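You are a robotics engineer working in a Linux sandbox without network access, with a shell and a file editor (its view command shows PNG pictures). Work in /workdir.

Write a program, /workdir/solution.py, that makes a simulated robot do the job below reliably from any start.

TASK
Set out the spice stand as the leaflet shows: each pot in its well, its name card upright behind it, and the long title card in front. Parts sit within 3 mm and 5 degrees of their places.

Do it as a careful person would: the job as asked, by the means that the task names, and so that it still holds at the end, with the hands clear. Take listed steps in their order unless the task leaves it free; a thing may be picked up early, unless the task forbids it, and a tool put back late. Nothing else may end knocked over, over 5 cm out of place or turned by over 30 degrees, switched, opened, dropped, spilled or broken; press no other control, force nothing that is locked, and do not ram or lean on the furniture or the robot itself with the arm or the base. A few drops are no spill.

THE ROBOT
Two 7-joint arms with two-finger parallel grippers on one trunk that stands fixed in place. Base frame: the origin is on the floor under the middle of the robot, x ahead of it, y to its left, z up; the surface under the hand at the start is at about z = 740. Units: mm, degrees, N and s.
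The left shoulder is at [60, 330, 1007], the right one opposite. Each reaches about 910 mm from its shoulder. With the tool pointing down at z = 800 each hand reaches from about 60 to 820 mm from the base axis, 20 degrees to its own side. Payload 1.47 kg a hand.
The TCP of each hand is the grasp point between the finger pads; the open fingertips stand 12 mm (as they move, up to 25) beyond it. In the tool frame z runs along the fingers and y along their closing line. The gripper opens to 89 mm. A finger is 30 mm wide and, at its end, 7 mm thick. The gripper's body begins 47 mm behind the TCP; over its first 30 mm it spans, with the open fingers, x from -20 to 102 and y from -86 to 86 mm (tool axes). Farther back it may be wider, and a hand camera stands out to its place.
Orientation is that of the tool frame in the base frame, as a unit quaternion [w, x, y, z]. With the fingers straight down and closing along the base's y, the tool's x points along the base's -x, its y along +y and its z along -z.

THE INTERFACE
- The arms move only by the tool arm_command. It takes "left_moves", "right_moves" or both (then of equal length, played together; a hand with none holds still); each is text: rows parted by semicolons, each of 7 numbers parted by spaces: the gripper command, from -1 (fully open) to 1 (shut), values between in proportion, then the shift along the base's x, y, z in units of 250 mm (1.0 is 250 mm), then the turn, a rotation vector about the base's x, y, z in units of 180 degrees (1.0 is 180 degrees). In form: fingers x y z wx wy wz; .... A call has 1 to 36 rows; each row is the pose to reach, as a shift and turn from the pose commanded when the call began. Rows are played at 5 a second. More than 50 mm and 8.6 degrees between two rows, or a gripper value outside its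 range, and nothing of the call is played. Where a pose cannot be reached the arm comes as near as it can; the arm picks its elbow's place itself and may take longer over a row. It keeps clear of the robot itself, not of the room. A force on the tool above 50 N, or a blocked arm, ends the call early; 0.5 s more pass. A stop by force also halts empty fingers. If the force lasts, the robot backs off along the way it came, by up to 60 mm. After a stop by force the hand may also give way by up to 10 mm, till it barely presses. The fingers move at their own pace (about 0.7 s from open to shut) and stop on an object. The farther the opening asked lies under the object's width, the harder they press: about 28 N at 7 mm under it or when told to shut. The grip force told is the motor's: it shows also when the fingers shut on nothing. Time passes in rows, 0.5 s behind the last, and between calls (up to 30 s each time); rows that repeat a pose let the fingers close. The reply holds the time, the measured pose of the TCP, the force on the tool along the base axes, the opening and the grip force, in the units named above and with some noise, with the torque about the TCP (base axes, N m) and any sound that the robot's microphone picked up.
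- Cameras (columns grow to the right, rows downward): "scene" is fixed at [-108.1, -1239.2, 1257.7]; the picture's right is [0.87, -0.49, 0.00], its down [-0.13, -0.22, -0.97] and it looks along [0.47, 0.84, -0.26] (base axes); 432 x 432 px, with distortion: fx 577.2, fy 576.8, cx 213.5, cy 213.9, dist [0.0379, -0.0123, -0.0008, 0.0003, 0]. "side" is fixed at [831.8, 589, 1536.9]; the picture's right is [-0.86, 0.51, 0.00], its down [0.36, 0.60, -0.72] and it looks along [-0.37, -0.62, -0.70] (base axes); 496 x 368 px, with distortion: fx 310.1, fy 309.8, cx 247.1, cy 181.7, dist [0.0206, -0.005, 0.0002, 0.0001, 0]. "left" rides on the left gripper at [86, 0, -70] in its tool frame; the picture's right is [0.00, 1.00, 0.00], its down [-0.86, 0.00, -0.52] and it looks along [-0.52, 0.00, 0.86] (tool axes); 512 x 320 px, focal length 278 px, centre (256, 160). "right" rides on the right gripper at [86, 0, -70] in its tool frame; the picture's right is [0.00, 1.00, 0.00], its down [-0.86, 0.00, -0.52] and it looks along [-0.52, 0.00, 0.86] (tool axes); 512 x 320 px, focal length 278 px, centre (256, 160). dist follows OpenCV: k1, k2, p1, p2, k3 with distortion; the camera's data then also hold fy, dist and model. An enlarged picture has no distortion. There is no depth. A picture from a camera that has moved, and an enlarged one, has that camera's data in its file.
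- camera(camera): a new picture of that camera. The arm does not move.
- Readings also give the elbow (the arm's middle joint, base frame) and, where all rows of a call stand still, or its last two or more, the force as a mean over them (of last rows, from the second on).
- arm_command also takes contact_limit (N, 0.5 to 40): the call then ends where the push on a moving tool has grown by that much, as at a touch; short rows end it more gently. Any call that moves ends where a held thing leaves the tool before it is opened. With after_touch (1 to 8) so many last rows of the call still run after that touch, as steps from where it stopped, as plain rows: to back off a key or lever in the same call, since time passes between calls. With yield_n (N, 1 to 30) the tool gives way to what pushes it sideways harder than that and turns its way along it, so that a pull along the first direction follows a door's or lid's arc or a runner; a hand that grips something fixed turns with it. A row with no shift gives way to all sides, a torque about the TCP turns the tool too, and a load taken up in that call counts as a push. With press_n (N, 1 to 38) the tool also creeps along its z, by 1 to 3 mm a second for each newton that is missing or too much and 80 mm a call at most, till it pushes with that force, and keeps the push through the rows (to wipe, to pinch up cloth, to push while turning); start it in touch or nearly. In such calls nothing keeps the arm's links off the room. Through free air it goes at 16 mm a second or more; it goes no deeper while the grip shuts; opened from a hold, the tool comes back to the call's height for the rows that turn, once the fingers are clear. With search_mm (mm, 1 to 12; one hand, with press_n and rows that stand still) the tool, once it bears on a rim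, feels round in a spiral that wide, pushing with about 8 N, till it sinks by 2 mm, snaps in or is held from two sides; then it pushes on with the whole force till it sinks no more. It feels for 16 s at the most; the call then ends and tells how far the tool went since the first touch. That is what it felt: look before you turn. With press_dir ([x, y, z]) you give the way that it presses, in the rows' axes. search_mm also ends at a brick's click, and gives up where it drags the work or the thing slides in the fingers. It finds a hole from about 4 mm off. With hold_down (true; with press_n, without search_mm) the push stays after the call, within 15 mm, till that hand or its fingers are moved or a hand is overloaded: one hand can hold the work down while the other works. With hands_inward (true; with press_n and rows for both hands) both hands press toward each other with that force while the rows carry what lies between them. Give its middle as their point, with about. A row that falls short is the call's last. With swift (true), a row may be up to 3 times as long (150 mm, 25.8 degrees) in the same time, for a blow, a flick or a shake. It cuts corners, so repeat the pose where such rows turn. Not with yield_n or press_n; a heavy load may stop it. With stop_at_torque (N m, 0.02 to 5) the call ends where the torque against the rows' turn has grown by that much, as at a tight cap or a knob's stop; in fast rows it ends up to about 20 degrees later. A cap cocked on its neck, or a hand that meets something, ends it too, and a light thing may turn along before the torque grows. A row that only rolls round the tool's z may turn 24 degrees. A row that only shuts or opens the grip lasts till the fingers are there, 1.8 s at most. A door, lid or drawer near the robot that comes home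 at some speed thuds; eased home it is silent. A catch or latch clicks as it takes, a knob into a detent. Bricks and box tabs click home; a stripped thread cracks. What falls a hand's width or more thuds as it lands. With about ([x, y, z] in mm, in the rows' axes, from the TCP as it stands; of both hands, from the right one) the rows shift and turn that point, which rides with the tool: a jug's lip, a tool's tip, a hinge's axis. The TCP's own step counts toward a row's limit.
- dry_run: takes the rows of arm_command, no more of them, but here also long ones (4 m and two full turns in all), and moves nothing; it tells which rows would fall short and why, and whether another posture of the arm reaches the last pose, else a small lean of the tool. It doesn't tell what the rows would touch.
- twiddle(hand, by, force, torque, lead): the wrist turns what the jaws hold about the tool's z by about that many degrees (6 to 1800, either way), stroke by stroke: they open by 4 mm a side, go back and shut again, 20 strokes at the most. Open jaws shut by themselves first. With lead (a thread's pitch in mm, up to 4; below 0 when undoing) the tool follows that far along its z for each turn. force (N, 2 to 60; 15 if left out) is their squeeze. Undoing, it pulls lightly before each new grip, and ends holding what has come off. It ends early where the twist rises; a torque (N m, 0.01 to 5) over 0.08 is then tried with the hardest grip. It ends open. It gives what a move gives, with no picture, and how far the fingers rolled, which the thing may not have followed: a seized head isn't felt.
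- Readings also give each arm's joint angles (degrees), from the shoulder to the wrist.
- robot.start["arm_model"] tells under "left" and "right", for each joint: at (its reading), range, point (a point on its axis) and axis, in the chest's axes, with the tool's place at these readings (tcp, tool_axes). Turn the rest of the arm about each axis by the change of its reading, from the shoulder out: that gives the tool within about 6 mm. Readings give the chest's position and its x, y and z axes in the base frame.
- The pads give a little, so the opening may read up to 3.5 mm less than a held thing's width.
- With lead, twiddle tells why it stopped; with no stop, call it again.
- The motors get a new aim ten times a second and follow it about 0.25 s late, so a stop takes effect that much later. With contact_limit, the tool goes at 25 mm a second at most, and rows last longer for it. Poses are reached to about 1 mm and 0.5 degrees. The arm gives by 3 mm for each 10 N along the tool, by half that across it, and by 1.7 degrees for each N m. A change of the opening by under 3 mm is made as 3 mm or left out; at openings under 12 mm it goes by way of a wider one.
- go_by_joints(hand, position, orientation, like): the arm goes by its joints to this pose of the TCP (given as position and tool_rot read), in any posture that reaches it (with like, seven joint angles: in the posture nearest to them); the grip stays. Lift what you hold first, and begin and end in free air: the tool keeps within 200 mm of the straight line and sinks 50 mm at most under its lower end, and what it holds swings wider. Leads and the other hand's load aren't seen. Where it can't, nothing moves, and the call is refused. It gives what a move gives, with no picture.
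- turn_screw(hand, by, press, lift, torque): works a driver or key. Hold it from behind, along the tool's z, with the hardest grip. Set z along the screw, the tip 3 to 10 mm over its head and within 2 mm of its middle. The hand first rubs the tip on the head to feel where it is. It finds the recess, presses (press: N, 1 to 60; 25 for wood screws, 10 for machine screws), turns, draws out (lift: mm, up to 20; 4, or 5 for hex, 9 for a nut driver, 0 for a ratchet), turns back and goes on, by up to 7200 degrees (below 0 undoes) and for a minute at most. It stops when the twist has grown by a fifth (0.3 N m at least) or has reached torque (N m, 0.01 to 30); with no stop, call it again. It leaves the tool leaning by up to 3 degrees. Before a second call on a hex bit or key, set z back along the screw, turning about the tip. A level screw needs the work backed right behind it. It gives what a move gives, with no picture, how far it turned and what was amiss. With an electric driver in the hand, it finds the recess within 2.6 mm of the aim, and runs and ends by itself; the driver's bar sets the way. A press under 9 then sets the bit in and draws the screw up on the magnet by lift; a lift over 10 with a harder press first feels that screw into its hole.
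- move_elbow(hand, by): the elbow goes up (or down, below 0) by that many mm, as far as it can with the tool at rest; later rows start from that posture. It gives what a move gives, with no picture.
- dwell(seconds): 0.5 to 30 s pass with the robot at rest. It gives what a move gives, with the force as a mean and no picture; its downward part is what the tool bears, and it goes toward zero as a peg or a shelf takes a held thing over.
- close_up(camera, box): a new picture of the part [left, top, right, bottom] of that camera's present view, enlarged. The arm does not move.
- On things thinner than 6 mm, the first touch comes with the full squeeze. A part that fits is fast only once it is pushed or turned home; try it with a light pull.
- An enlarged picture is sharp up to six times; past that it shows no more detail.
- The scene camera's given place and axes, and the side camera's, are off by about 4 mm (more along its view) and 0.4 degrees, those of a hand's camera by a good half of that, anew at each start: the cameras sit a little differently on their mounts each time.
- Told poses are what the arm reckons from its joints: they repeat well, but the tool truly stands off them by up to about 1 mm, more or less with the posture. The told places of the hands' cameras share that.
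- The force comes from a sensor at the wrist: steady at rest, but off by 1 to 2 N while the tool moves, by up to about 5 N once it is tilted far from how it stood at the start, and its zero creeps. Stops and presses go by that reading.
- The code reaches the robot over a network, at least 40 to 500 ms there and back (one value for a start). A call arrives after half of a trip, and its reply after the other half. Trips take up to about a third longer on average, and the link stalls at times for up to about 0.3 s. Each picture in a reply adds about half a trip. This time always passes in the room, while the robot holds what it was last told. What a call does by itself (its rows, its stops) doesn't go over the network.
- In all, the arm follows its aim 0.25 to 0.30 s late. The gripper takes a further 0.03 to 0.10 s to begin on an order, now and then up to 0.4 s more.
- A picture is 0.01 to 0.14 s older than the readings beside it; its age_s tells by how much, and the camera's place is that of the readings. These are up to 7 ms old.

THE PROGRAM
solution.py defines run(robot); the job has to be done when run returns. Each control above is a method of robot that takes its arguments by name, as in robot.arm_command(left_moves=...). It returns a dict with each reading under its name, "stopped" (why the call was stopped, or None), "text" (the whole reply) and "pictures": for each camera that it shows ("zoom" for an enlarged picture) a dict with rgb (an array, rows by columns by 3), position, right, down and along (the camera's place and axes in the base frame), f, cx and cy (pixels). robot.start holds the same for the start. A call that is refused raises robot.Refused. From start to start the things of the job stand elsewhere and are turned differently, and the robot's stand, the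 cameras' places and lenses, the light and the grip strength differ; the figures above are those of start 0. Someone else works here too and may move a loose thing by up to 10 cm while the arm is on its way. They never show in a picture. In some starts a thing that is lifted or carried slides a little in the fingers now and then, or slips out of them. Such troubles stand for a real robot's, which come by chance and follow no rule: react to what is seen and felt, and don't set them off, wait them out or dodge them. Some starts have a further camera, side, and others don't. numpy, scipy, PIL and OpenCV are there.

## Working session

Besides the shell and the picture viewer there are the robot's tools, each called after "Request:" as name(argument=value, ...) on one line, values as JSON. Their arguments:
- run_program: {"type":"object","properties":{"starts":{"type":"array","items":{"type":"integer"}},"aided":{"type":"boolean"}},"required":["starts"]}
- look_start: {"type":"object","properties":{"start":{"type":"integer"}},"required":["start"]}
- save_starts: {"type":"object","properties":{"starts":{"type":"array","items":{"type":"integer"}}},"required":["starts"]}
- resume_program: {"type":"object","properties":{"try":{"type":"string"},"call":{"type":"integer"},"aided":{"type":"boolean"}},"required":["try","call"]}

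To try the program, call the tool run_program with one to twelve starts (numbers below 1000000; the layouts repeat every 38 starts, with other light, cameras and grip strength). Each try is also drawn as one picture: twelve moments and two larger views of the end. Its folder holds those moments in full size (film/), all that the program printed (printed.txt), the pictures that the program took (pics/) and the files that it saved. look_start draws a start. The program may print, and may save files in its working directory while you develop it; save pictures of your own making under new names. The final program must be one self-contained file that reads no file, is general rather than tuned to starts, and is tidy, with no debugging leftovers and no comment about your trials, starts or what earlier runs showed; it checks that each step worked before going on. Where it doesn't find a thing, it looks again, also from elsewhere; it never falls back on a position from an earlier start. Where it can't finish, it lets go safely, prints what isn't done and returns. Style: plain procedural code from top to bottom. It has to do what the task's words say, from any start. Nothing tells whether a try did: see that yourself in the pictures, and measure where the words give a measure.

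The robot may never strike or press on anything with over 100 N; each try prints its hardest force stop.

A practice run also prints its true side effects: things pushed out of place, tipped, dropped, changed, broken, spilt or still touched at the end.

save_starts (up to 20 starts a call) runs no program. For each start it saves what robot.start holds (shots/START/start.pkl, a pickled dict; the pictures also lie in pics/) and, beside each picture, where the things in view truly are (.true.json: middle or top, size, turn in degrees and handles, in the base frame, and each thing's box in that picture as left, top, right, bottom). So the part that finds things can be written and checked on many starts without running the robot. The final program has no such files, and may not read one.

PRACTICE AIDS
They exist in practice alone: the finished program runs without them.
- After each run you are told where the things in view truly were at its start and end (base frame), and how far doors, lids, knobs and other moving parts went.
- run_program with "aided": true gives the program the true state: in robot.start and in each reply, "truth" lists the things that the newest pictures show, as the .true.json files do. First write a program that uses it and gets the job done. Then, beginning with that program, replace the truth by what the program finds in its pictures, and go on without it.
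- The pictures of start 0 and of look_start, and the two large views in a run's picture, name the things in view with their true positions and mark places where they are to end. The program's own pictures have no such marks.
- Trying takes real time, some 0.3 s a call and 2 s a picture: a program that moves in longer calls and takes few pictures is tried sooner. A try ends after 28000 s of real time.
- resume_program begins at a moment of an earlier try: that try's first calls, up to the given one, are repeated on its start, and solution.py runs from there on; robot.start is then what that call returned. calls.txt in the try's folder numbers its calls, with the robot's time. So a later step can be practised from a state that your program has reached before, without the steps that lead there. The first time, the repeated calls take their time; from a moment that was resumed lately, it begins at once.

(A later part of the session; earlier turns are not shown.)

Request:
run_program(starts=[200,201,202,203,204,205,206,207,208,209,210,211])

```text
start 200: the program ran to its end; ended at 580 s after 280 calls; force stops 0; side effects: none; picture: runs/050_start200/film.png
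truly, at the start (base frame, mm): spice stand middle [674.0, -38.0, 768.0], turned -95.0 degrees; paprika pot middle [664.0, 173.0, 771.0], turned -95.0 degrees; paprika name card middle [766.0, -365.0, 785.0], turned -93.0 degrees; turmeric pot middle [591.0, 262.0, 771.0], turned -95.0 degrees; turmeric name card middle [773.0, -222.0, 785.0], turned -93.0 degrees; oregano pot middle [743.0, 166.0, 771.0], turned -95.0 degrees; oregano name card middle [693.0, -218.0, 785.0], turned -93.0 degrees; salt pot middle [671.0, 255.0, 771.0], turned -95.0 degrees; salt name card middle [686.0, -361.0, 785.0], turned -93.0 degrees; pepper pot middle [584.0, 180.0, 771.0], turned -95.0 degrees; pepper name card middle [770.0, -294.0, 785.0], turned -93.0 degrees; sumac pot middle [751.0, 248.0, 771.0], turned -95.0 degrees; sumac name card middle [690.0, -290.0, 785.0], turned -93.0 degrees; long title card middle [610.0, -286.0, 771.0], turned -93.0 degrees; grey card board middle [690.0, -290.0, 752.0], turned -93.0 degrees; red lead middle [606.0, -560.0, 743.0]
truly, at the end (base frame, mm): spice stand middle [638.0, -37.0, 768.0], turned -95.0 degrees; paprika pot middle [602.0, 40.0, 776.0], turned -100.0 degrees; paprika name card middle [642.0, 36.0, 790.0], turned -96.0 degrees; turmeric pot middle [595.0, -33.0, 776.0], turned -121.0 degrees; turmeric name card middle [634.0, -37.0, 790.0], turned -96.0 degrees; oregano pot middle [588.0, -107.0, 776.0], turned -110.0 degrees; oregano name card middle [627.0, -110.0, 790.0], turned -96.0 degrees; salt pot middle [687.0, 32.0, 802.0], turned -3.0 degrees; salt name card middle [726.0, 28.0, 816.0], turned -96.0 degrees; pepper pot middle [680.0, -41.0, 802.0], turned -141.0 degrees; pepper name card middle [719.0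, -46.0, 816.0], turned -95.0 degrees; sumac pot middle [672.0, -115.0, 802.0], turned -160.0 degrees; sumac name card middle [712.0, -119.0, 816.0], turned -96.0 degrees; long title card middle [552.0, -29.0, 765.0], turned -96.0 degrees; red lead middle [606.0, -560.0, 743.0]; red plug middle [715.0, -522.0, 747.0], turned -90.0 degrees
The spice stand is set out.

start 201: the program ran to its end; ended at 550 s after 276 calls; force stops 0; side effects: none; picture: runs/050_start201/film.png
truly, at the start (base frame, mm): spice stand middle [596.0, -98.0, 768.0], turned -93.0 degrees; paprika pot middle [613.0, 124.0, 771.0], turned -91.0 degrees; paprika name card middle [681.0, -424.0, 785.0], turned -93.0 degrees; turmeric pot middle [539.0, 192.0, 771.0], turned -90.0 degrees; turmeric name card middle [688.0, -280.0, 785.0], turned -93.0 degrees; oregano pot middle [699.0, 109.0, 771.0], turned -90.0 degrees; oregano name card middle [608.0, -277.0, 785.0], turned -93.0 degrees; salt pot middle [619.0, 192.0, 771.0], turned -90.0 degrees; salt name card middle [601.0, -420.0, 785.0], turned -93.0 degrees; pepper pot middle [539.0, 110.0, 771.0], turned -90.0 degrees; pepper name card middle [684.0, -352.0, 785.0], turned -93.0 degrees; sumac pot middle [710.0, 191.0, 771.0], turned -120.0 degrees; sumac name card middle [605.0, -349.0, 785.0], turned -93.0 degrees; long title card middle [525.0, -345.0, 771.0], turned -93.0 degrees; grey pot board middle [619.0, 151.0, 746.0], turned -90.0 degrees; grey card board middle [605.0, -349.0, 752.0], turned -93.0 degrees
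truly, at the end (base frame, mm): spice stand middle [530.0, -61.0, 768.0], turned -93.0 degrees; paprika pot middle [491.0, 15.0, 776.0], turned -104.0 degrees; paprika name card middle [530.0, 13.0, 790.0], turned -93.0 degrees; turmeric pot middle [487.0, -58.0, 776.0], turned -113.0 degrees; turmeric name card middle [526.0, -61.0, 790.0], turned -93.0 degrees; oregano pot middle [483.0, -132.0, 776.0], turned -134.0 degrees; oregano name card middle [522.0, -134.0, 790.0], turned -93.0 degrees; salt pot middle [576.0, 11.0, 802.0], turned -102.0 degrees; salt name card middle [615.0, 8.0, 816.0], turned -93.0 degrees; pepper pot middle [571.0, -63.0, 802.0], turned -104.0 degrees; pepper name card middle [611.0, -65.0, 816.0], turned -94.0 degrees; sumac pot middle [568.0, -137.0, 802.0], turned -154.0 degrees; sumac name card middle [607.0, -139.0, 816.0], turned -93.0 degrees; long title card middle [443.0, -55.0, 765.0], turned -93.0 degrees; red lead middle [556.0, -610.0, 743.0]; grey card board middle [604.0, -349.0, 752.0], turned -93.0 degrees
Trouble: the stand is not where it was.
The spice stand is set out.

start 202: the program ran to its end; ended at 507 s after 277 calls; force stops 0; side effects: none; picture: runs/050_start202/film.png
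truly, at the start (base frame, mm): spice stand middle [655.0, -37.0, 768.0], turned -85.0 degrees; paprika pot middle [665.0, 163.0, 771.0], turned -81.0 degrees; paprika name card middle [730.0, -388.0, 785.0], turned -101.0 degrees; turmeric pot middle [573.0, 231.0, 771.0], turned -81.0 degrees; turmeric name card middle [756.0, -246.0, 785.0], turned -101.0 degrees; oregano pot middle [744.0, 175.0, 771.0], turned -81.0 degrees; oregano name card middle [678.0, -232.0, 785.0], turned -101.0 degrees; salt pot middle [652.0, 244.0, 771.0], turned -81.0 degrees; salt name card middle [651.0, -373.0, 785.0], turned -101.0 degrees; pepper pot middle [586.0, 150.0, 771.0], turned -81.0 degrees; pepper name card middle [743.0, -317.0, 785.0], turned -101.0 degrees; sumac pot middle [744.0, 265.0, 771.0], turned -31.0 degrees; sumac name card middle [665.0, -302.0, 785.0], turned -101.0 degrees; long title card middle [586.0, -288.0, 771.0], turned -101.0 degrees; grey pot board middle [658.0, 203.0, 746.0], turned -81.0 degrees; red lead middle [606.0, -560.0, 743.0]
truly, at the end (base frame, mm): spice stand middle [620.0, -39.0, 768.0], turned -84.0 degrees; paprika pot middle [568.0, 29.0, 776.0], turned -95.0 degrees; paprika name card middle [607.0, 33.0, 790.0], turned -84.0 degrees; turmeric pot middle [577.0, -45.0, 776.0], turned -104.0 degrees; turmeric name card middle [616.0, -41.0, 790.0], turned -84.0 degrees; oregano pot middle [585.0, -118.0, 776.0], turned -105.0 degrees; oregano name card middle [624.0, -114.0, 790.0], turned -84.0 degrees; salt pot middle [654.0, 38.0, 802.0], turned -94.0 degrees; salt name card middle [692.0, 43.0, 816.0], turned -83.0 degrees; pepper pot middle [661.0, -35.0, 802.0], turned -125.0 degrees; pepper name card middle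 [700.0, -30.0, 816.0], turned -84.0 degrees; sumac pot middle [670.0, -108.0, 802.0], turned -95.0 degrees; sumac name card middle [708.0, -104.0, 816.0], turned -84.0 degrees; long title card middle [533.0, -50.0, 765.0], turned -84.0 degrees; red lead middle [606.0, -560.0, 743.0]; red plug middle [715.0, -523.0, 747.0], turned -90.0 degrees
The spice stand is set out.

start 203: the program ran to its end; ended at 549 s after 276 calls; force stops 0; side effects: none; picture: runs/050_start203/film.png
truly, at the start (base frame, mm): spice stand middle [616.0, 22.0, 768.0], turned -90.0 degrees; paprika pot middle [627.0, 224.0, 771.0], turned -85.0 degrees; paprika name card middle [714.0, -300.0, 785.0], turned -86.0 degrees; turmeric pot middle [541.0, 299.0, 771.0], turned -85.0 degrees; turmeric name card middle [703.0, -156.0, 785.0], turned -86.0 degrees; oregano pot middle [707.0, 230.0, 771.0], turned -85.0 degrees; oregano name card middle [624.0, -162.0, 785.0], turned -86.0 degrees; salt pot middle [620.0, 305.0, 771.0], turned -85.0 degrees; salt name card middle [634.0, -305.0, 785.0], turned -86.0 degrees; pepper pot middle [547.0, 217.0, 771.0], turned -85.0 degrees; pepper name card middle [709.0, -228.0, 785.0], turned -86.0 degrees; sumac pot middle [700.0, 312.0, 771.0], turned -85.0 degrees; sumac name card middle [629.0, -233.0, 785.0], turned -86.0 degrees; long title card middle [549.0, -239.0, 771.0], turned -86.0 degrees; grey pot board middle [624.0, 264.0, 746.0], turned -85.0 degrees; blue lead middle [556.0, -660.0, 743.0]
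truly, at the end (base frame, mm): spice stand middle [616.0, 22.0, 768.0], turned -90.0 degrees; paprika pot middle [572.0, 96.0, 776.0], turned -106.0 degrees; paprika name card middle [612.0, 96.0, 790.0], turned -91.0 degrees; turmeric pot middle [573.0, 22.0, 776.0], turned -106.0 degrees; turmeric name card middle [611.0, 22.0, 790.0], turned -91.0 degrees; oregano pot middle [571.0, -51.0, 776.0], turned -116.0 degrees; oregano name card middle [611.0, -52.0, 790.0], turned -90.0 degrees; salt pot middle [658.0, 96.0, 802.0], turned -106.0 degrees; salt name card middle [697.0, 96.0, 816.0], turned -91.0 degrees; pepper pot middle [657.0, 22.0, 802.0], turned -96.0 degrees; pepper name card middle [696.0, 21.0, 816.0], turned -90.0 degrees; sumac pot middle [657.0, -52.0, 802.0], turned -130.0 degrees; sumac name card middle [696.0, -53.0, 816.0], turned -91.0 degrees; long title card middle [529.0, 22.0, 765.0], turned -91.0 degrees; red lead middle [556.0, -510.0, 743.0]; red plug middle [665.0, -473.0, 747.0], turned -90.0 degrees
The spice stand is set out.

start 204: the program ran to its end; ended at 576 s after 318 calls; force stops 0; side effects: none; picture: runs/050_start204/film.png
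truly, at the start (base frame, mm): spice stand middle [653.0, -77.0, 768.0], turned -94.0 degrees; paprika pot middle [685.0, 127.0, 771.0], turned -93.0 degrees; paprika name card middle [746.0, -407.0, 785.0], turned -87.0 degrees; turmeric pot middle [610.0, 214.0, 771.0], turned -93.0 degrees; turmeric name card middle [739.0, -264.0, 785.0], turned -87.0 degrees; oregano pot middle [765.0, 123.0, 771.0], turned -93.0 degrees; oregano name card middle [659.0, -268.0, 785.0], turned -87.0 degrees; salt pot middle [690.0, 209.0, 771.0], turned -93.0 degrees; salt name card middle [666.0, -411.0, 785.0], turned -87.0 degrees; pepper pot middle [605.0, 132.0, 771.0], turned -93.0 degrees; pepper name card middle [742.0, -336.0, 785.0], turned -87.0 degrees; sumac pot middle [755.0, 195.0, 771.0], turned -107.0 degrees; sumac name card middle [662.0, -339.0, 785.0], turned -87.0 degrees; long title card middle [583.0, -343.0, 771.0], turned -87.0 degrees; grey card board middle [662.0, -339.0, 752.0], turned -87.0 degrees; red lead middle [606.0, -610.0, 743.0]
truly, at the end (base frame, mm): spice stand middle [615.0, -76.0, 768.0], turned -94.0 degrees; paprika pot middle [576.0, 0.0, 776.0], turned -106.0 degrees; paprika name card middle [616.0, -3.0, 790.0], turned -93.0 degrees; turmeric pot middle [572.0, -73.0, 776.0], turned -127.0 degrees; turmeric name card middle [612.0, -76.0, 790.0], turned -94.0 degrees; oregano pot middle [567.0, -146.0, 776.0], turned -109.0 degrees; oregano name card middle [606.0, -149.0, 790.0], turned -94.0 degrees; salt pot middle [661.0, -6.0, 802.0], turned -98.0 degrees; salt name card middle [701.0, -9.0, 816.0], turned -94.0 degrees; pepper pot middle [656.0, -79.0, 802.0], turned -117.0 degrees; pepper name card middle [696.0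, -81.0, 816.0], turned -94.0 degrees; sumac pot middle [651.0, -152.0, 802.0], turned -172.0 degrees; sumac name card middle [691.0, -154.0, 816.0], turned -94.0 degrees; long title card middle [529.0, -71.0, 765.0], turned -94.0 degrees; red lead middle [606.0, -610.0, 743.0]; grey card board middle [662.0, -340.0, 752.0], turned -87.0 degrees
Trouble: the title card slipped out of the fingers.
The spice stand is set out.

start 205: the program ran to its end; ended at 497 s after 277 calls; force stops 0; side effects: none; picture: runs/050_start205/film.png
truly, at the start (base frame, mm): spice stand middle [646.0, -35.0, 768.0], turned -95.0 degrees; paprika pot middle [692.0, 182.0, 771.0], turned 1.0 degrees; paprika name card middle [760.0, -352.0, 785.0], turned -88.0 degrees; turmeric pot middle [600.0, 250.0, 771.0], turned -90.0 degrees; turmeric name card middle [756.0, -208.0, 785.0], turned -88.0 degrees; oregano pot middle [760.0, 168.0, 771.0], turned -90.0 degrees; oregano name card middle [676.0, -210.0, 785.0], turned -88.0 degrees; salt pot middle [680.0, 250.0, 771.0], turned -90.0 degrees; salt name card middle [680.0, -354.0, 785.0], turned -88.0 degrees; pepper pot middle [600.0, 168.0, 771.0], turned -90.0 degrees; pepper name card middle [758.0, -280.0, 785.0], turned -88.0 degrees; sumac pot middle [760.0, 250.0, 771.0], turned -90.0 degrees; sumac name card middle [678.0, -282.0, 785.0], turned -88.0 degrees; long title card middle [598.0, -284.0, 771.0], turned -88.0 degrees; grey pot board middle [680.0, 209.0, 746.0], turned -90.0 degrees; red lead middle [606.0, -560.0, 743.0]
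truly, at the end (base frame, mm): spice stand middle [611.0, -34.0, 768.0], turned -95.0 degrees; paprika pot middle [574.0, 43.0, 776.0], turned -5.0 degrees; paprika name card middle [614.0, 40.0, 790.0], turned -95.0 degrees; turmeric pot middle [568.0, -31.0, 776.0], turned -117.0 degrees; turmeric name card middle [607.0, -33.0, 790.0], turned -95.0 degrees; oregano pot middle [561.0, -104.0, 776.0], turned -95.0 degrees; oregano name card middle [601.0, -107.0, 790.0], turned -95.0 degrees; salt pot middle [659.0, 36.0, 802.0], turned -106.0 degrees; salt name card middle [699.0, 32.0, 816.0], turned -95.0 degrees; pepper pot middle [652.0, -38.0, 802.0], turned -115.0 degrees; pepper name card middle [691.0, -41.0, 816.0], turned -95.0 degrees; sumac pot middle [645.0, -112.0, 802.0], turned -146.0 degrees; sumac name card middle [685.0, -115.0, 816.0], turned -95.0 degrees; long title card middle [524.0, -26.0, 765.0], turned -95.0 degrees; red lead middle [606.0, -560.0, 743.0]; red plug middle [715.0, -523.0, 747.0], turned -90.0 degrees
The spice stand is set out.

start 206: the program ran to its end; ended at 586 s after 297 calls; force stops 0; side effects: none; picture: runs/050_start206/film.png
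truly, at the start (base frame, mm): spice stand middle [600.0, 78.0, 768.0], turned -88.0 degrees; paprika pot middle [629.0, 263.0, 771.0], turned -90.0 degrees; paprika name card middle [708.0, -291.0, 785.0], turned -85.0 degrees; turmeric pot middle [549.0, 346.0, 771.0], turned -90.0 degrees; turmeric name card middle [695.0, -147.0, 785.0], turned -85.0 degrees; oregano pot middle [692.0, 283.0, 771.0], turned -87.0 degrees; oregano name card middle [615.0, -155.0, 785.0], turned -85.0 degrees; salt pot middle [629.0, 345.0, 771.0], turned -90.0 degrees; salt name card middle [628.0, -298.0, 785.0], turned -85.0 degrees; pepper pot middle [549.0, 264.0, 771.0], turned -90.0 degrees; pepper name card middle [701.0, -219.0, 785.0], turned -85.0 degrees; sumac pot middle [709.0, 345.0, 771.0], turned -90.0 degrees; sumac name card middle [621.0, -226.0, 785.0], turned -85.0 degrees; long title card middle [542.0, -234.0, 771.0], turned -85.0 degrees; blue lead middle [556.0, -610.0, 743.0]; red lead middle [556.0, -460.0, 743.0]
truly, at the end (base frame, mm): spice stand middle [582.0, 77.0, 768.0], turned -88.0 degrees; paprika pot middle [536.0, 149.0, 776.0], turned -99.0 degrees; paprika name card middle [576.0, 150.0, 790.0], turned -88.0 degrees; turmeric pot middle [539.0, 75.0, 776.0], turned -114.0 degrees; turmeric name card middle [579.0, 76.0, 790.0], turned -88.0 degrees; oregano pot middle [541.0, 2.0, 776.0], turned -105.0 degrees; oregano name card middle [580.0, 2.0, 790.0], turned -88.0 degrees; salt pot middle [622.0, 152.0, 802.0], turned -107.0 degrees; salt name card middle [661.0, 153.0, 816.0], turned -88.0 degrees; pepper pot middle [624.0, 78.0, 802.0], turned -148.0 degrees; pepper name card middle [663.0, 79.0, 816.0], turned -88.0 degrees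; sumac pot middle [626.0, 4.0, 802.0], turned -118.0 degrees; sumac name card middle [666.0, 6.0, 816.0], turned -88.0 degrees; long title card middle [496.0, 74.0, 765.0], turned -88.0 degrees; red lead middle [556.0, -460.0, 743.0]; red plug middle [665.0, -498.0, 747.0], turned -90.0 degrees
The spice stand is set out.

start 207: the program ran to its end; ended at 630 s after 321 calls; force stops 0; side effects: none; picture: runs/050_start207/film.png
truly, at the start (base frame, mm): spice stand middle [686.0, -15.0, 768.0], turned 4.0 degrees; paprika pot middle [661.0, 172.0, 771.0], turned -101.0 degrees; paprika name card middle [777.0, -367.0, 785.0], turned -87.0 degrees; turmeric pot middle [599.0, 268.0, 771.0], turned -101.0 degrees; turmeric name card middle [768.0, -223.0, 785.0], turned -87.0 degrees; oregano pot middle [740.0, 157.0, 771.0], turned -101.0 degrees; oregano name card middle [688.0, -228.0, 785.0], turned -87.0 degrees; salt pot middle [677.0, 253.0, 771.0], turned -101.0 degrees; salt name card middle [697.0, -372.0, 785.0], turned -87.0 degrees; pepper pot middle [593.0, 200.0, 771.0], turned 7.0 degrees; pepper name card middle [773.0, -295.0, 785.0], turned -87.0 degrees; sumac pot middle [756.0, 237.0, 771.0], turned -101.0 degrees; sumac name card middle [693.0, -300.0, 785.0], turned -87.0 degrees; long title card middle [613.0, -305.0, 771.0], turned -87.0 degrees; grey pot board middle [669.0, 213.0, 746.0], turned -101.0 degrees; red lead middle [606.0, -560.0, 743.0]
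truly, at the end (base frame, mm): spice stand middle [651.0, -22.0, 768.0], turned 2.0 degrees; paprika pot middle [578.0, -68.0, 776.0], turned -131.0 degrees; paprika name card middle [577.0, -29.0, 790.0], turned 3.0 degrees; turmeric pot middle [651.0, -65.0, 776.0], turned -131.0 degrees; turmeric name card middle [650.0, -26.0, 790.0], turned 2.0 degrees; oregano pot middle [725.0, -62.0, 776.0], turned -140.0 degrees; oregano name card middle [723.0, -24.0, 790.0], turned 2.0 degrees; salt pot middle [574.0, 15.0, 802.0], turned -128.0 degrees; salt name card middle [572.0, 55.0, 816.0], turned 2.0 degrees; pepper pot middle [648.0, 19.0, 802.0], turned -9.0 degrees; pepper name card middle [646.0, 58.0, 816.0], turned 2.0 degrees; sumac pot middle [722.0, 22.0, 802.0], turned -106.0 degrees; sumac name card middle [720.0, 61.0, 816.0], turned 2.0 degrees; long title card middle [653.0, -110.0, 765.0], turned 2.0 degrees; red lead middle [606.0, -560.0, 743.0]; red plug middle [715.0, -523.0, 747.0], turned -90.0 degrees
Trouble: the pots were not all found.
The spice stand is set out.

start 208: the program ran to its end; ended at 485 s after 270 calls; force stops 0; side effects: none; picture: runs/050_start208/film.png
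truly, at the start (base frame, mm): spice stand middle [619.0, 10.0, 768.0], turned -97.0 degrees; paprika pot middle [642.0, 218.0, 771.0], turned -89.0 degrees; paprika name card middle [706.0, -333.0, 785.0], turned -87.0 degrees; turmeric pot middle [552.0, 285.0, 771.0], turned -40.0 degrees; turmeric name card middle [698.0, -190.0, 785.0], turned -87.0 degrees; oregano pot middle [722.0, 220.0, 771.0], turned -89.0 degrees; oregano name card middle [618.0, -194.0, 785.0], turned -87.0 degrees; salt pot middle [640.0, 300.0, 771.0], turned -89.0 degrees; salt name card middle [626.0, -338.0, 785.0], turned -87.0 degrees; pepper pot middle [562.0, 216.0, 771.0], turned -89.0 degrees; pepper name card middle [702.0, -261.0, 785.0], turned -87.0 degrees; sumac pot middle [720.0, 302.0, 771.0], turned -89.0 degrees; sumac name card middle [622.0, -266.0, 785.0], turned -87.0 degrees; long title card middle [542.0, -270.0, 771.0], turned -87.0 degrees; grey pot board middle [641.0, 259.0, 746.0], turned -89.0 degrees; blue lead middle [556.0, -660.0, 743.0]
truly, at the end (base frame, mm): spice stand middle [619.0, 10.0, 768.0], turned -97.0 degrees; paprika pot middle [585.0, 89.0, 776.0], turned -106.0 degrees; paprika name card middle [624.0, 85.0, 790.0], turned -97.0 degrees; turmeric pot middle [577.0, 15.0, 776.0], turned -67.0 degrees; turmeric name card middle [615.0, 10.0, 790.0], turned -97.0 degrees; oregano pot middle [568.0, -58.0, 776.0], turned -116.0 degrees; oregano name card middle [606.0, -63.0, 790.0], turned -97.0 degrees; salt pot middle [669.0, 79.0, 802.0], turned -116.0 degrees; salt name card middle [708.0, 74.0, 816.0], turned -97.0 degrees; pepper pot middle [661.0, 4.0, 802.0], turned -106.0 degrees; pepper name card middle [699.0, 0.0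, 816.0], turned -97.0 degrees; sumac pot middle [652.0, -68.0, 802.0], turned -136.0 degrees; sumac name card middle [690.0, -73.0, 816.0], turned -97.0 degrees; long title card middle [533.0, 21.0, 765.0], turned -97.0 degrees; red lead middle [556.0, -510.0, 743.0]; red plug middle [665.0, -473.0, 747.0], turned -90.0 degrees
The spice stand is set out.

start 209: the program ran to its end; ended at 531 s after 283 calls; force stops 0; side effects: none; picture: runs/050_start209/film.png
truly, at the start (base frame, mm): spice stand middle [609.0, 111.0, 768.0], turned -94.0 degrees; paprika pot middle [622.0, 310.0, 771.0], turned -100.0 degrees; paprika name card middle [710.0, -249.0, 785.0], turned -93.0 degrees; turmeric pot middle [558.0, 405.0, 771.0], turned -100.0 degrees; turmeric name card middle [716.0, -105.0, 785.0], turned -93.0 degrees; oregano pot middle [685.0, 287.0, 771.0], turned -9.0 degrees; oregano name card middle [637.0, -102.0, 785.0], turned -93.0 degrees; salt pot middle [637.0, 391.0, 771.0], turned -100.0 degrees; salt name card middle [630.0, -246.0, 785.0], turned -93.0 degrees; pepper pot middle [544.0, 324.0, 771.0], turned -100.0 degrees; pepper name card middle [713.0, -177.0, 785.0], turned -93.0 degrees; sumac pot middle [716.0, 377.0, 771.0], turned -100.0 degrees; sumac name card middle [633.0, -174.0, 785.0], turned -93.0 degrees; long title card middle [553.0, -170.0, 771.0], turned -93.0 degrees; blue lead middle [556.0, -560.0, 743.0]; red lead middle [556.0, -410.0, 743.0]
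truly, at the end (base frame, mm): spice stand middle [575.0, 109.0, 768.0], turned -95.0 degrees; paprika pot middle [538.0, 185.0, 776.0], turned -75.0 degrees; paprika name card middle [578.0, 183.0, 790.0], turned -95.0 degrees; turmeric pot middle [534.0, 113.0, 776.0], turned -135.0 degrees; turmeric name card middle [572.0, 110.0, 790.0], turned -95.0 degrees; oregano pot middle [526.0, 38.0, 776.0], turned -24.0 degrees; oregano name card middle [566.0, 36.0, 790.0], turned -95.0 degrees; salt pot middle [623.0, 179.0, 802.0], turned -115.0 degrees; salt name card middle [662.0, 176.0, 816.0], turned -95.0 degrees; pepper pot middle [617.0, 105.0, 802.0], turned -125.0 degrees; pepper name card middle [656.0, 102.0, 816.0], turned -95.0 degrees; sumac pot middle [611.0, 32.0, 802.0], turned -135.0 degrees; sumac name card middle [650.0, 29.0, 816.0], turned -95.0 degrees; long title card middle [489.0, 116.0, 765.0], turned -95.0 degrees; red lead middle [556.0, -410.0, 743.0]; blue lead middle [556.0, -560.0, 743.0]
The spice stand is set out.

start 210: the program ran to its end; ended at 428 s after 175 calls; force stops 0; side effects: none; picture: runs/050_start210/film.png
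truly, at the start (base frame, mm): spice stand middle [686.0, 74.0, 768.0], turned 87.0 degrees; paprika pot middle [666.0, 278.0, 771.0], turned -84.0 degrees; paprika name card middle [766.0, -290.0, 785.0], turned -83.0 degrees; turmeric pot middle [577.0, 351.0, 771.0], turned -84.0 degrees; turmeric name card middle [748.0, -147.0, 785.0], turned -83.0 degrees; oregano pot middle [745.0, 287.0, 771.0], turned -84.0 degrees; oregano name card middle [668.0, -157.0, 785.0], turned -83.0 degrees; salt pot middle [664.0, 347.0, 771.0], turned -151.0 degrees; salt name card middle [686.0, -300.0, 785.0], turned -83.0 degrees; pepper pot middle [586.0, 269.0, 771.0], turned -84.0 degrees; pepper name card middle [757.0, -218.0, 785.0], turned -83.0 degrees; sumac pot middle [736.0, 368.0, 771.0], turned -84.0 degrees; sumac name card middle [677.0, -229.0, 785.0], turned -83.0 degrees; long title card middle [598.0, -239.0, 771.0], turned -83.0 degrees; blue lead middle [606.0, -610.0, 743.0]; grey pot board middle [661.0, 319.0, 746.0], turned -84.0 degrees
truly, at the end (base frame, mm): spice stand middle [569.0, 79.0, 768.0], turned 87.0 degrees; paprika pot middle [666.0, 278.0, 771.0], turned -84.0 degrees; paprika name card middle [766.0, -290.0, 785.0], turned -83.0 degrees; turmeric pot middle [577.0, 351.0, 771.0], turned -84.0 degrees; turmeric name card middle [748.0, -147.0, 785.0], turned -83.0 degrees; oregano pot middle [745.0, 287.0, 771.0], turned -84.0 degrees; oregano name card middle [668.0, -157.0, 785.0], turned -83.0 degrees; salt pot middle [523.0, 7.0, 802.0], turned 176.0 degrees; salt name card middle [484.0, 9.0, 816.0], turned 87.0 degrees; pepper pot middle [527.0, 81.0, 802.0], turned -107.0 degrees; pepper name card middle [760.0, -218.0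, 785.0], turned -83.0 degrees; sumac pot middle [531.0, 155.0, 802.0], turned -107.0 degrees; sumac name card middle [677.0, -229.0, 785.0], turned -83.0 degrees; long title card middle [598.0, -239.0, 771.0], turned -83.0 degrees; red lead middle [606.0, -460.0, 743.0]; blue lead middle [606.0, -610.0, 743.0]
Trouble: the pepper card slipped out of the fingers.
Trouble: the right arm was stopped: it fell short.
Trouble: the right arm was stopped: it fell short.
Trouble: the right arm was stopped: it fell short.
Trouble: the right arm was stopped: it fell short.
Not finished: the trouble does not go away.
Not in place: pepper card, sumac card, paprika pot, turmeric pot, oregano pot, paprika card, turmeric card, oregano card, title card

start 211: the program ran to its end; ended at 622 s after 315 calls; force stops 0; side effects: none; picture: runs/050_start211/film.png
truly, at the start (base frame, mm): spice stand middle [667.0, 71.0, 768.0], turned -87.0 degrees; paprika pot middle [693.0, 276.0, 771.0], turned -91.0 degrees; paprika name card middle [753.0, -259.0, 785.0], turned -88.0 degrees; turmeric pot middle [615.0, 360.0, 771.0], turned -91.0 degrees; turmeric name card middle [747.0, -115.0, 785.0], turned -88.0 degrees; oregano pot middle [773.0, 275.0, 771.0], turned -91.0 degrees; oregano name card middle [667.0, -118.0, 785.0], turned -88.0 degrees; salt pot middle [695.0, 358.0, 771.0], turned -91.0 degrees; salt name card middle [673.0, -262.0, 785.0], turned -88.0 degrees; pepper pot middle [595.0, 287.0, 771.0], turned 94.0 degrees; pepper name card middle [750.0, -187.0, 785.0], turned -88.0 degrees; sumac pot middle [775.0, 357.0, 771.0], turned -91.0 degrees; sumac name card middle [670.0, -190.0, 785.0], turned -88.0 degrees; long title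 card middle [590.0, -193.0, 771.0], turned -88.0 degrees; blue lead middle [606.0, -610.0, 743.0]; yellow lead middle [606.0, -760.0, 743.0]
truly, at the end (base frame, mm): spice stand middle [629.0, 73.0, 768.0], turned -88.0 degrees; paprika pot middle [583.0, 144.0, 776.0], turned -107.0 degrees; paprika name card middle [622.0, 145.0, 790.0], turned -87.0 degrees; turmeric pot middle [585.0, 71.0, 776.0], turned -119.0 degrees; turmeric name card middle [626.0, 73.0, 790.0], turned -88.0 degrees; oregano pot middle [588.0, -3.0, 776.0], turned -110.0 degrees; oregano name card middle [628.0, 0.0, 790.0], turned -88.0 degrees; salt pot middle [667.0, 148.0, 802.0], turned -107.0 degrees; salt name card middle [707.0, 149.0, 816.0], turned -88.0 degrees; pepper pot middle [670.0, 74.0, 802.0], turned 76.0 degrees; pepper name card middle [710.0, 76.0, 816.0], turned -88.0 degrees; sumac pot middle [673.0, 1.0, 802.0], turned -120.0 degrees; sumac name card middle [713.0, 3.0, 816.0], turned -88.0 degrees; long title card middle [542.0, 69.0, 765.0], turned -88.0 degrees; red lead middle [606.0, -460.0, 743.0]; blue lead middle [606.0, -610.0, 743.0]
The spice stand is set out.
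```

```bash
cd /workdir && ls && cmp solution.py final_1.py && echo same && ls runs | tail -15 && cat runs/050_start210/printed.txt && tail -60 runs/050_start210/calls.txt | cut -c1-260
```

```text
__pycache__
build.sh
cols.pkl
core.py
dims.py
dv.py
e1.py
e10.py
e11.py
e12.py
e13.py
e14.py
e15.py
e2.py
e3.py
e4.py
e5.py
e6.py
e7.py
e8.py
e9.py
ed.py
efit.py
exp.py
final_1.py
judge.py
kin.py
lib0.py
lib1.py
mk6.sh
mont.py
p1.py
p2.py
p3.py
p4.py
p5.py
p6.py
p7.py
p8.py
p9.py
pics
prog.py
rect.py
runs
shots
solution.py
src
src_v1
src_v2
src_v3
start0
t1.py
t10.py
t11.py
t12.py
t13.py
t14.py
t15.py
t16.py
t17.py
t2.py
t3.py
t4.py
t5.py
t6.py
t7.py
t8.py
t9.py
tools_truth.py
v
x1.py
x10.py
x11.py
x2.py
x3.py
x4.py
x5.py
x6.py
x7.py
x8.py
x9.py
same
048_start110
048_start111
049_start103
050_start200
050_start201
050_start202
050_start203
050_start204
050_start205
050_start206
050_start207
050_start208
050_start209
050_start210
050_start211
Trouble: the pepper card slipped out of the fingers.
Trouble: the right arm was stopped: it fell short.
Trouble: the right arm was stopped: it fell short.
Trouble: the right arm was stopped: it fell short.
Trouble: the right arm was stopped: it fell short.
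Not finished: the trouble does not go away.
Not in place: pepper card, sumac card, paprika pot, turmeric pot, oregano pot, paprika card, turmeric card, oregano card, title card
116 256.4 s arm_command
117 256.6 s camera
118 262.9 s go_by_joints
119 266.1 s arm_command
120 266.3 s camera
121 270.2 s go_by_joints
122 275.2 s arm_command
123 275.4 s camera
124 279.6 s arm_command
125 286.4 s arm_command
126 286.6 s camera
127 288.1 s arm_command
128 290.3 s arm_command
129 292.6 s arm_command
130 294.7 s arm_command
131 299.6 s go_by_joints
132 301.6 s go_by_joints
133 305.2 s arm_command
134 305.4 s camera
135 312.5 s arm_command
136 316.6 s arm_command
137 316.8 s camera
138 318.4 s arm_command
139 320.1 s arm_command
140 322.5 s arm_command
141 324.6 s go_by_joints
142 328.2 s arm_command
143 328.4 s camera
144 335.2 s arm_command
145 342.6 s arm_command
146 344.5 s arm_command
147 344.7 s camera
148 346.4 s arm_command
149 348.3 s arm_command
150 350.6 s arm_command
151 351.9 s arm_command
152 356.9 s go_by_joints
153 359.8 s go_by_joints
154 364.2 s arm_command
155 364.4 s camera
156 371.7 s arm_command
157 378.2 s arm_command
158 378.4 s camera
159 379.9 s arm_command
160 382.0 s arm_command
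161 384.4 s arm_command
162 385.8 s arm_command
163 390.7 s go_by_joints
164 393.6 s go_by_joints
165 398.1 s arm_command
166 398.2 s camera
167 405.4 s arm_command
168 411.9 s arm_command
169 412.0 s camera
170 413.7 s arm_command
171 415.9 s arm_command
172 418.2 s arm_command
173 419.6 s arm_command
174 424.6 s go_by_joints
175 427.5 s go_by_joints
```

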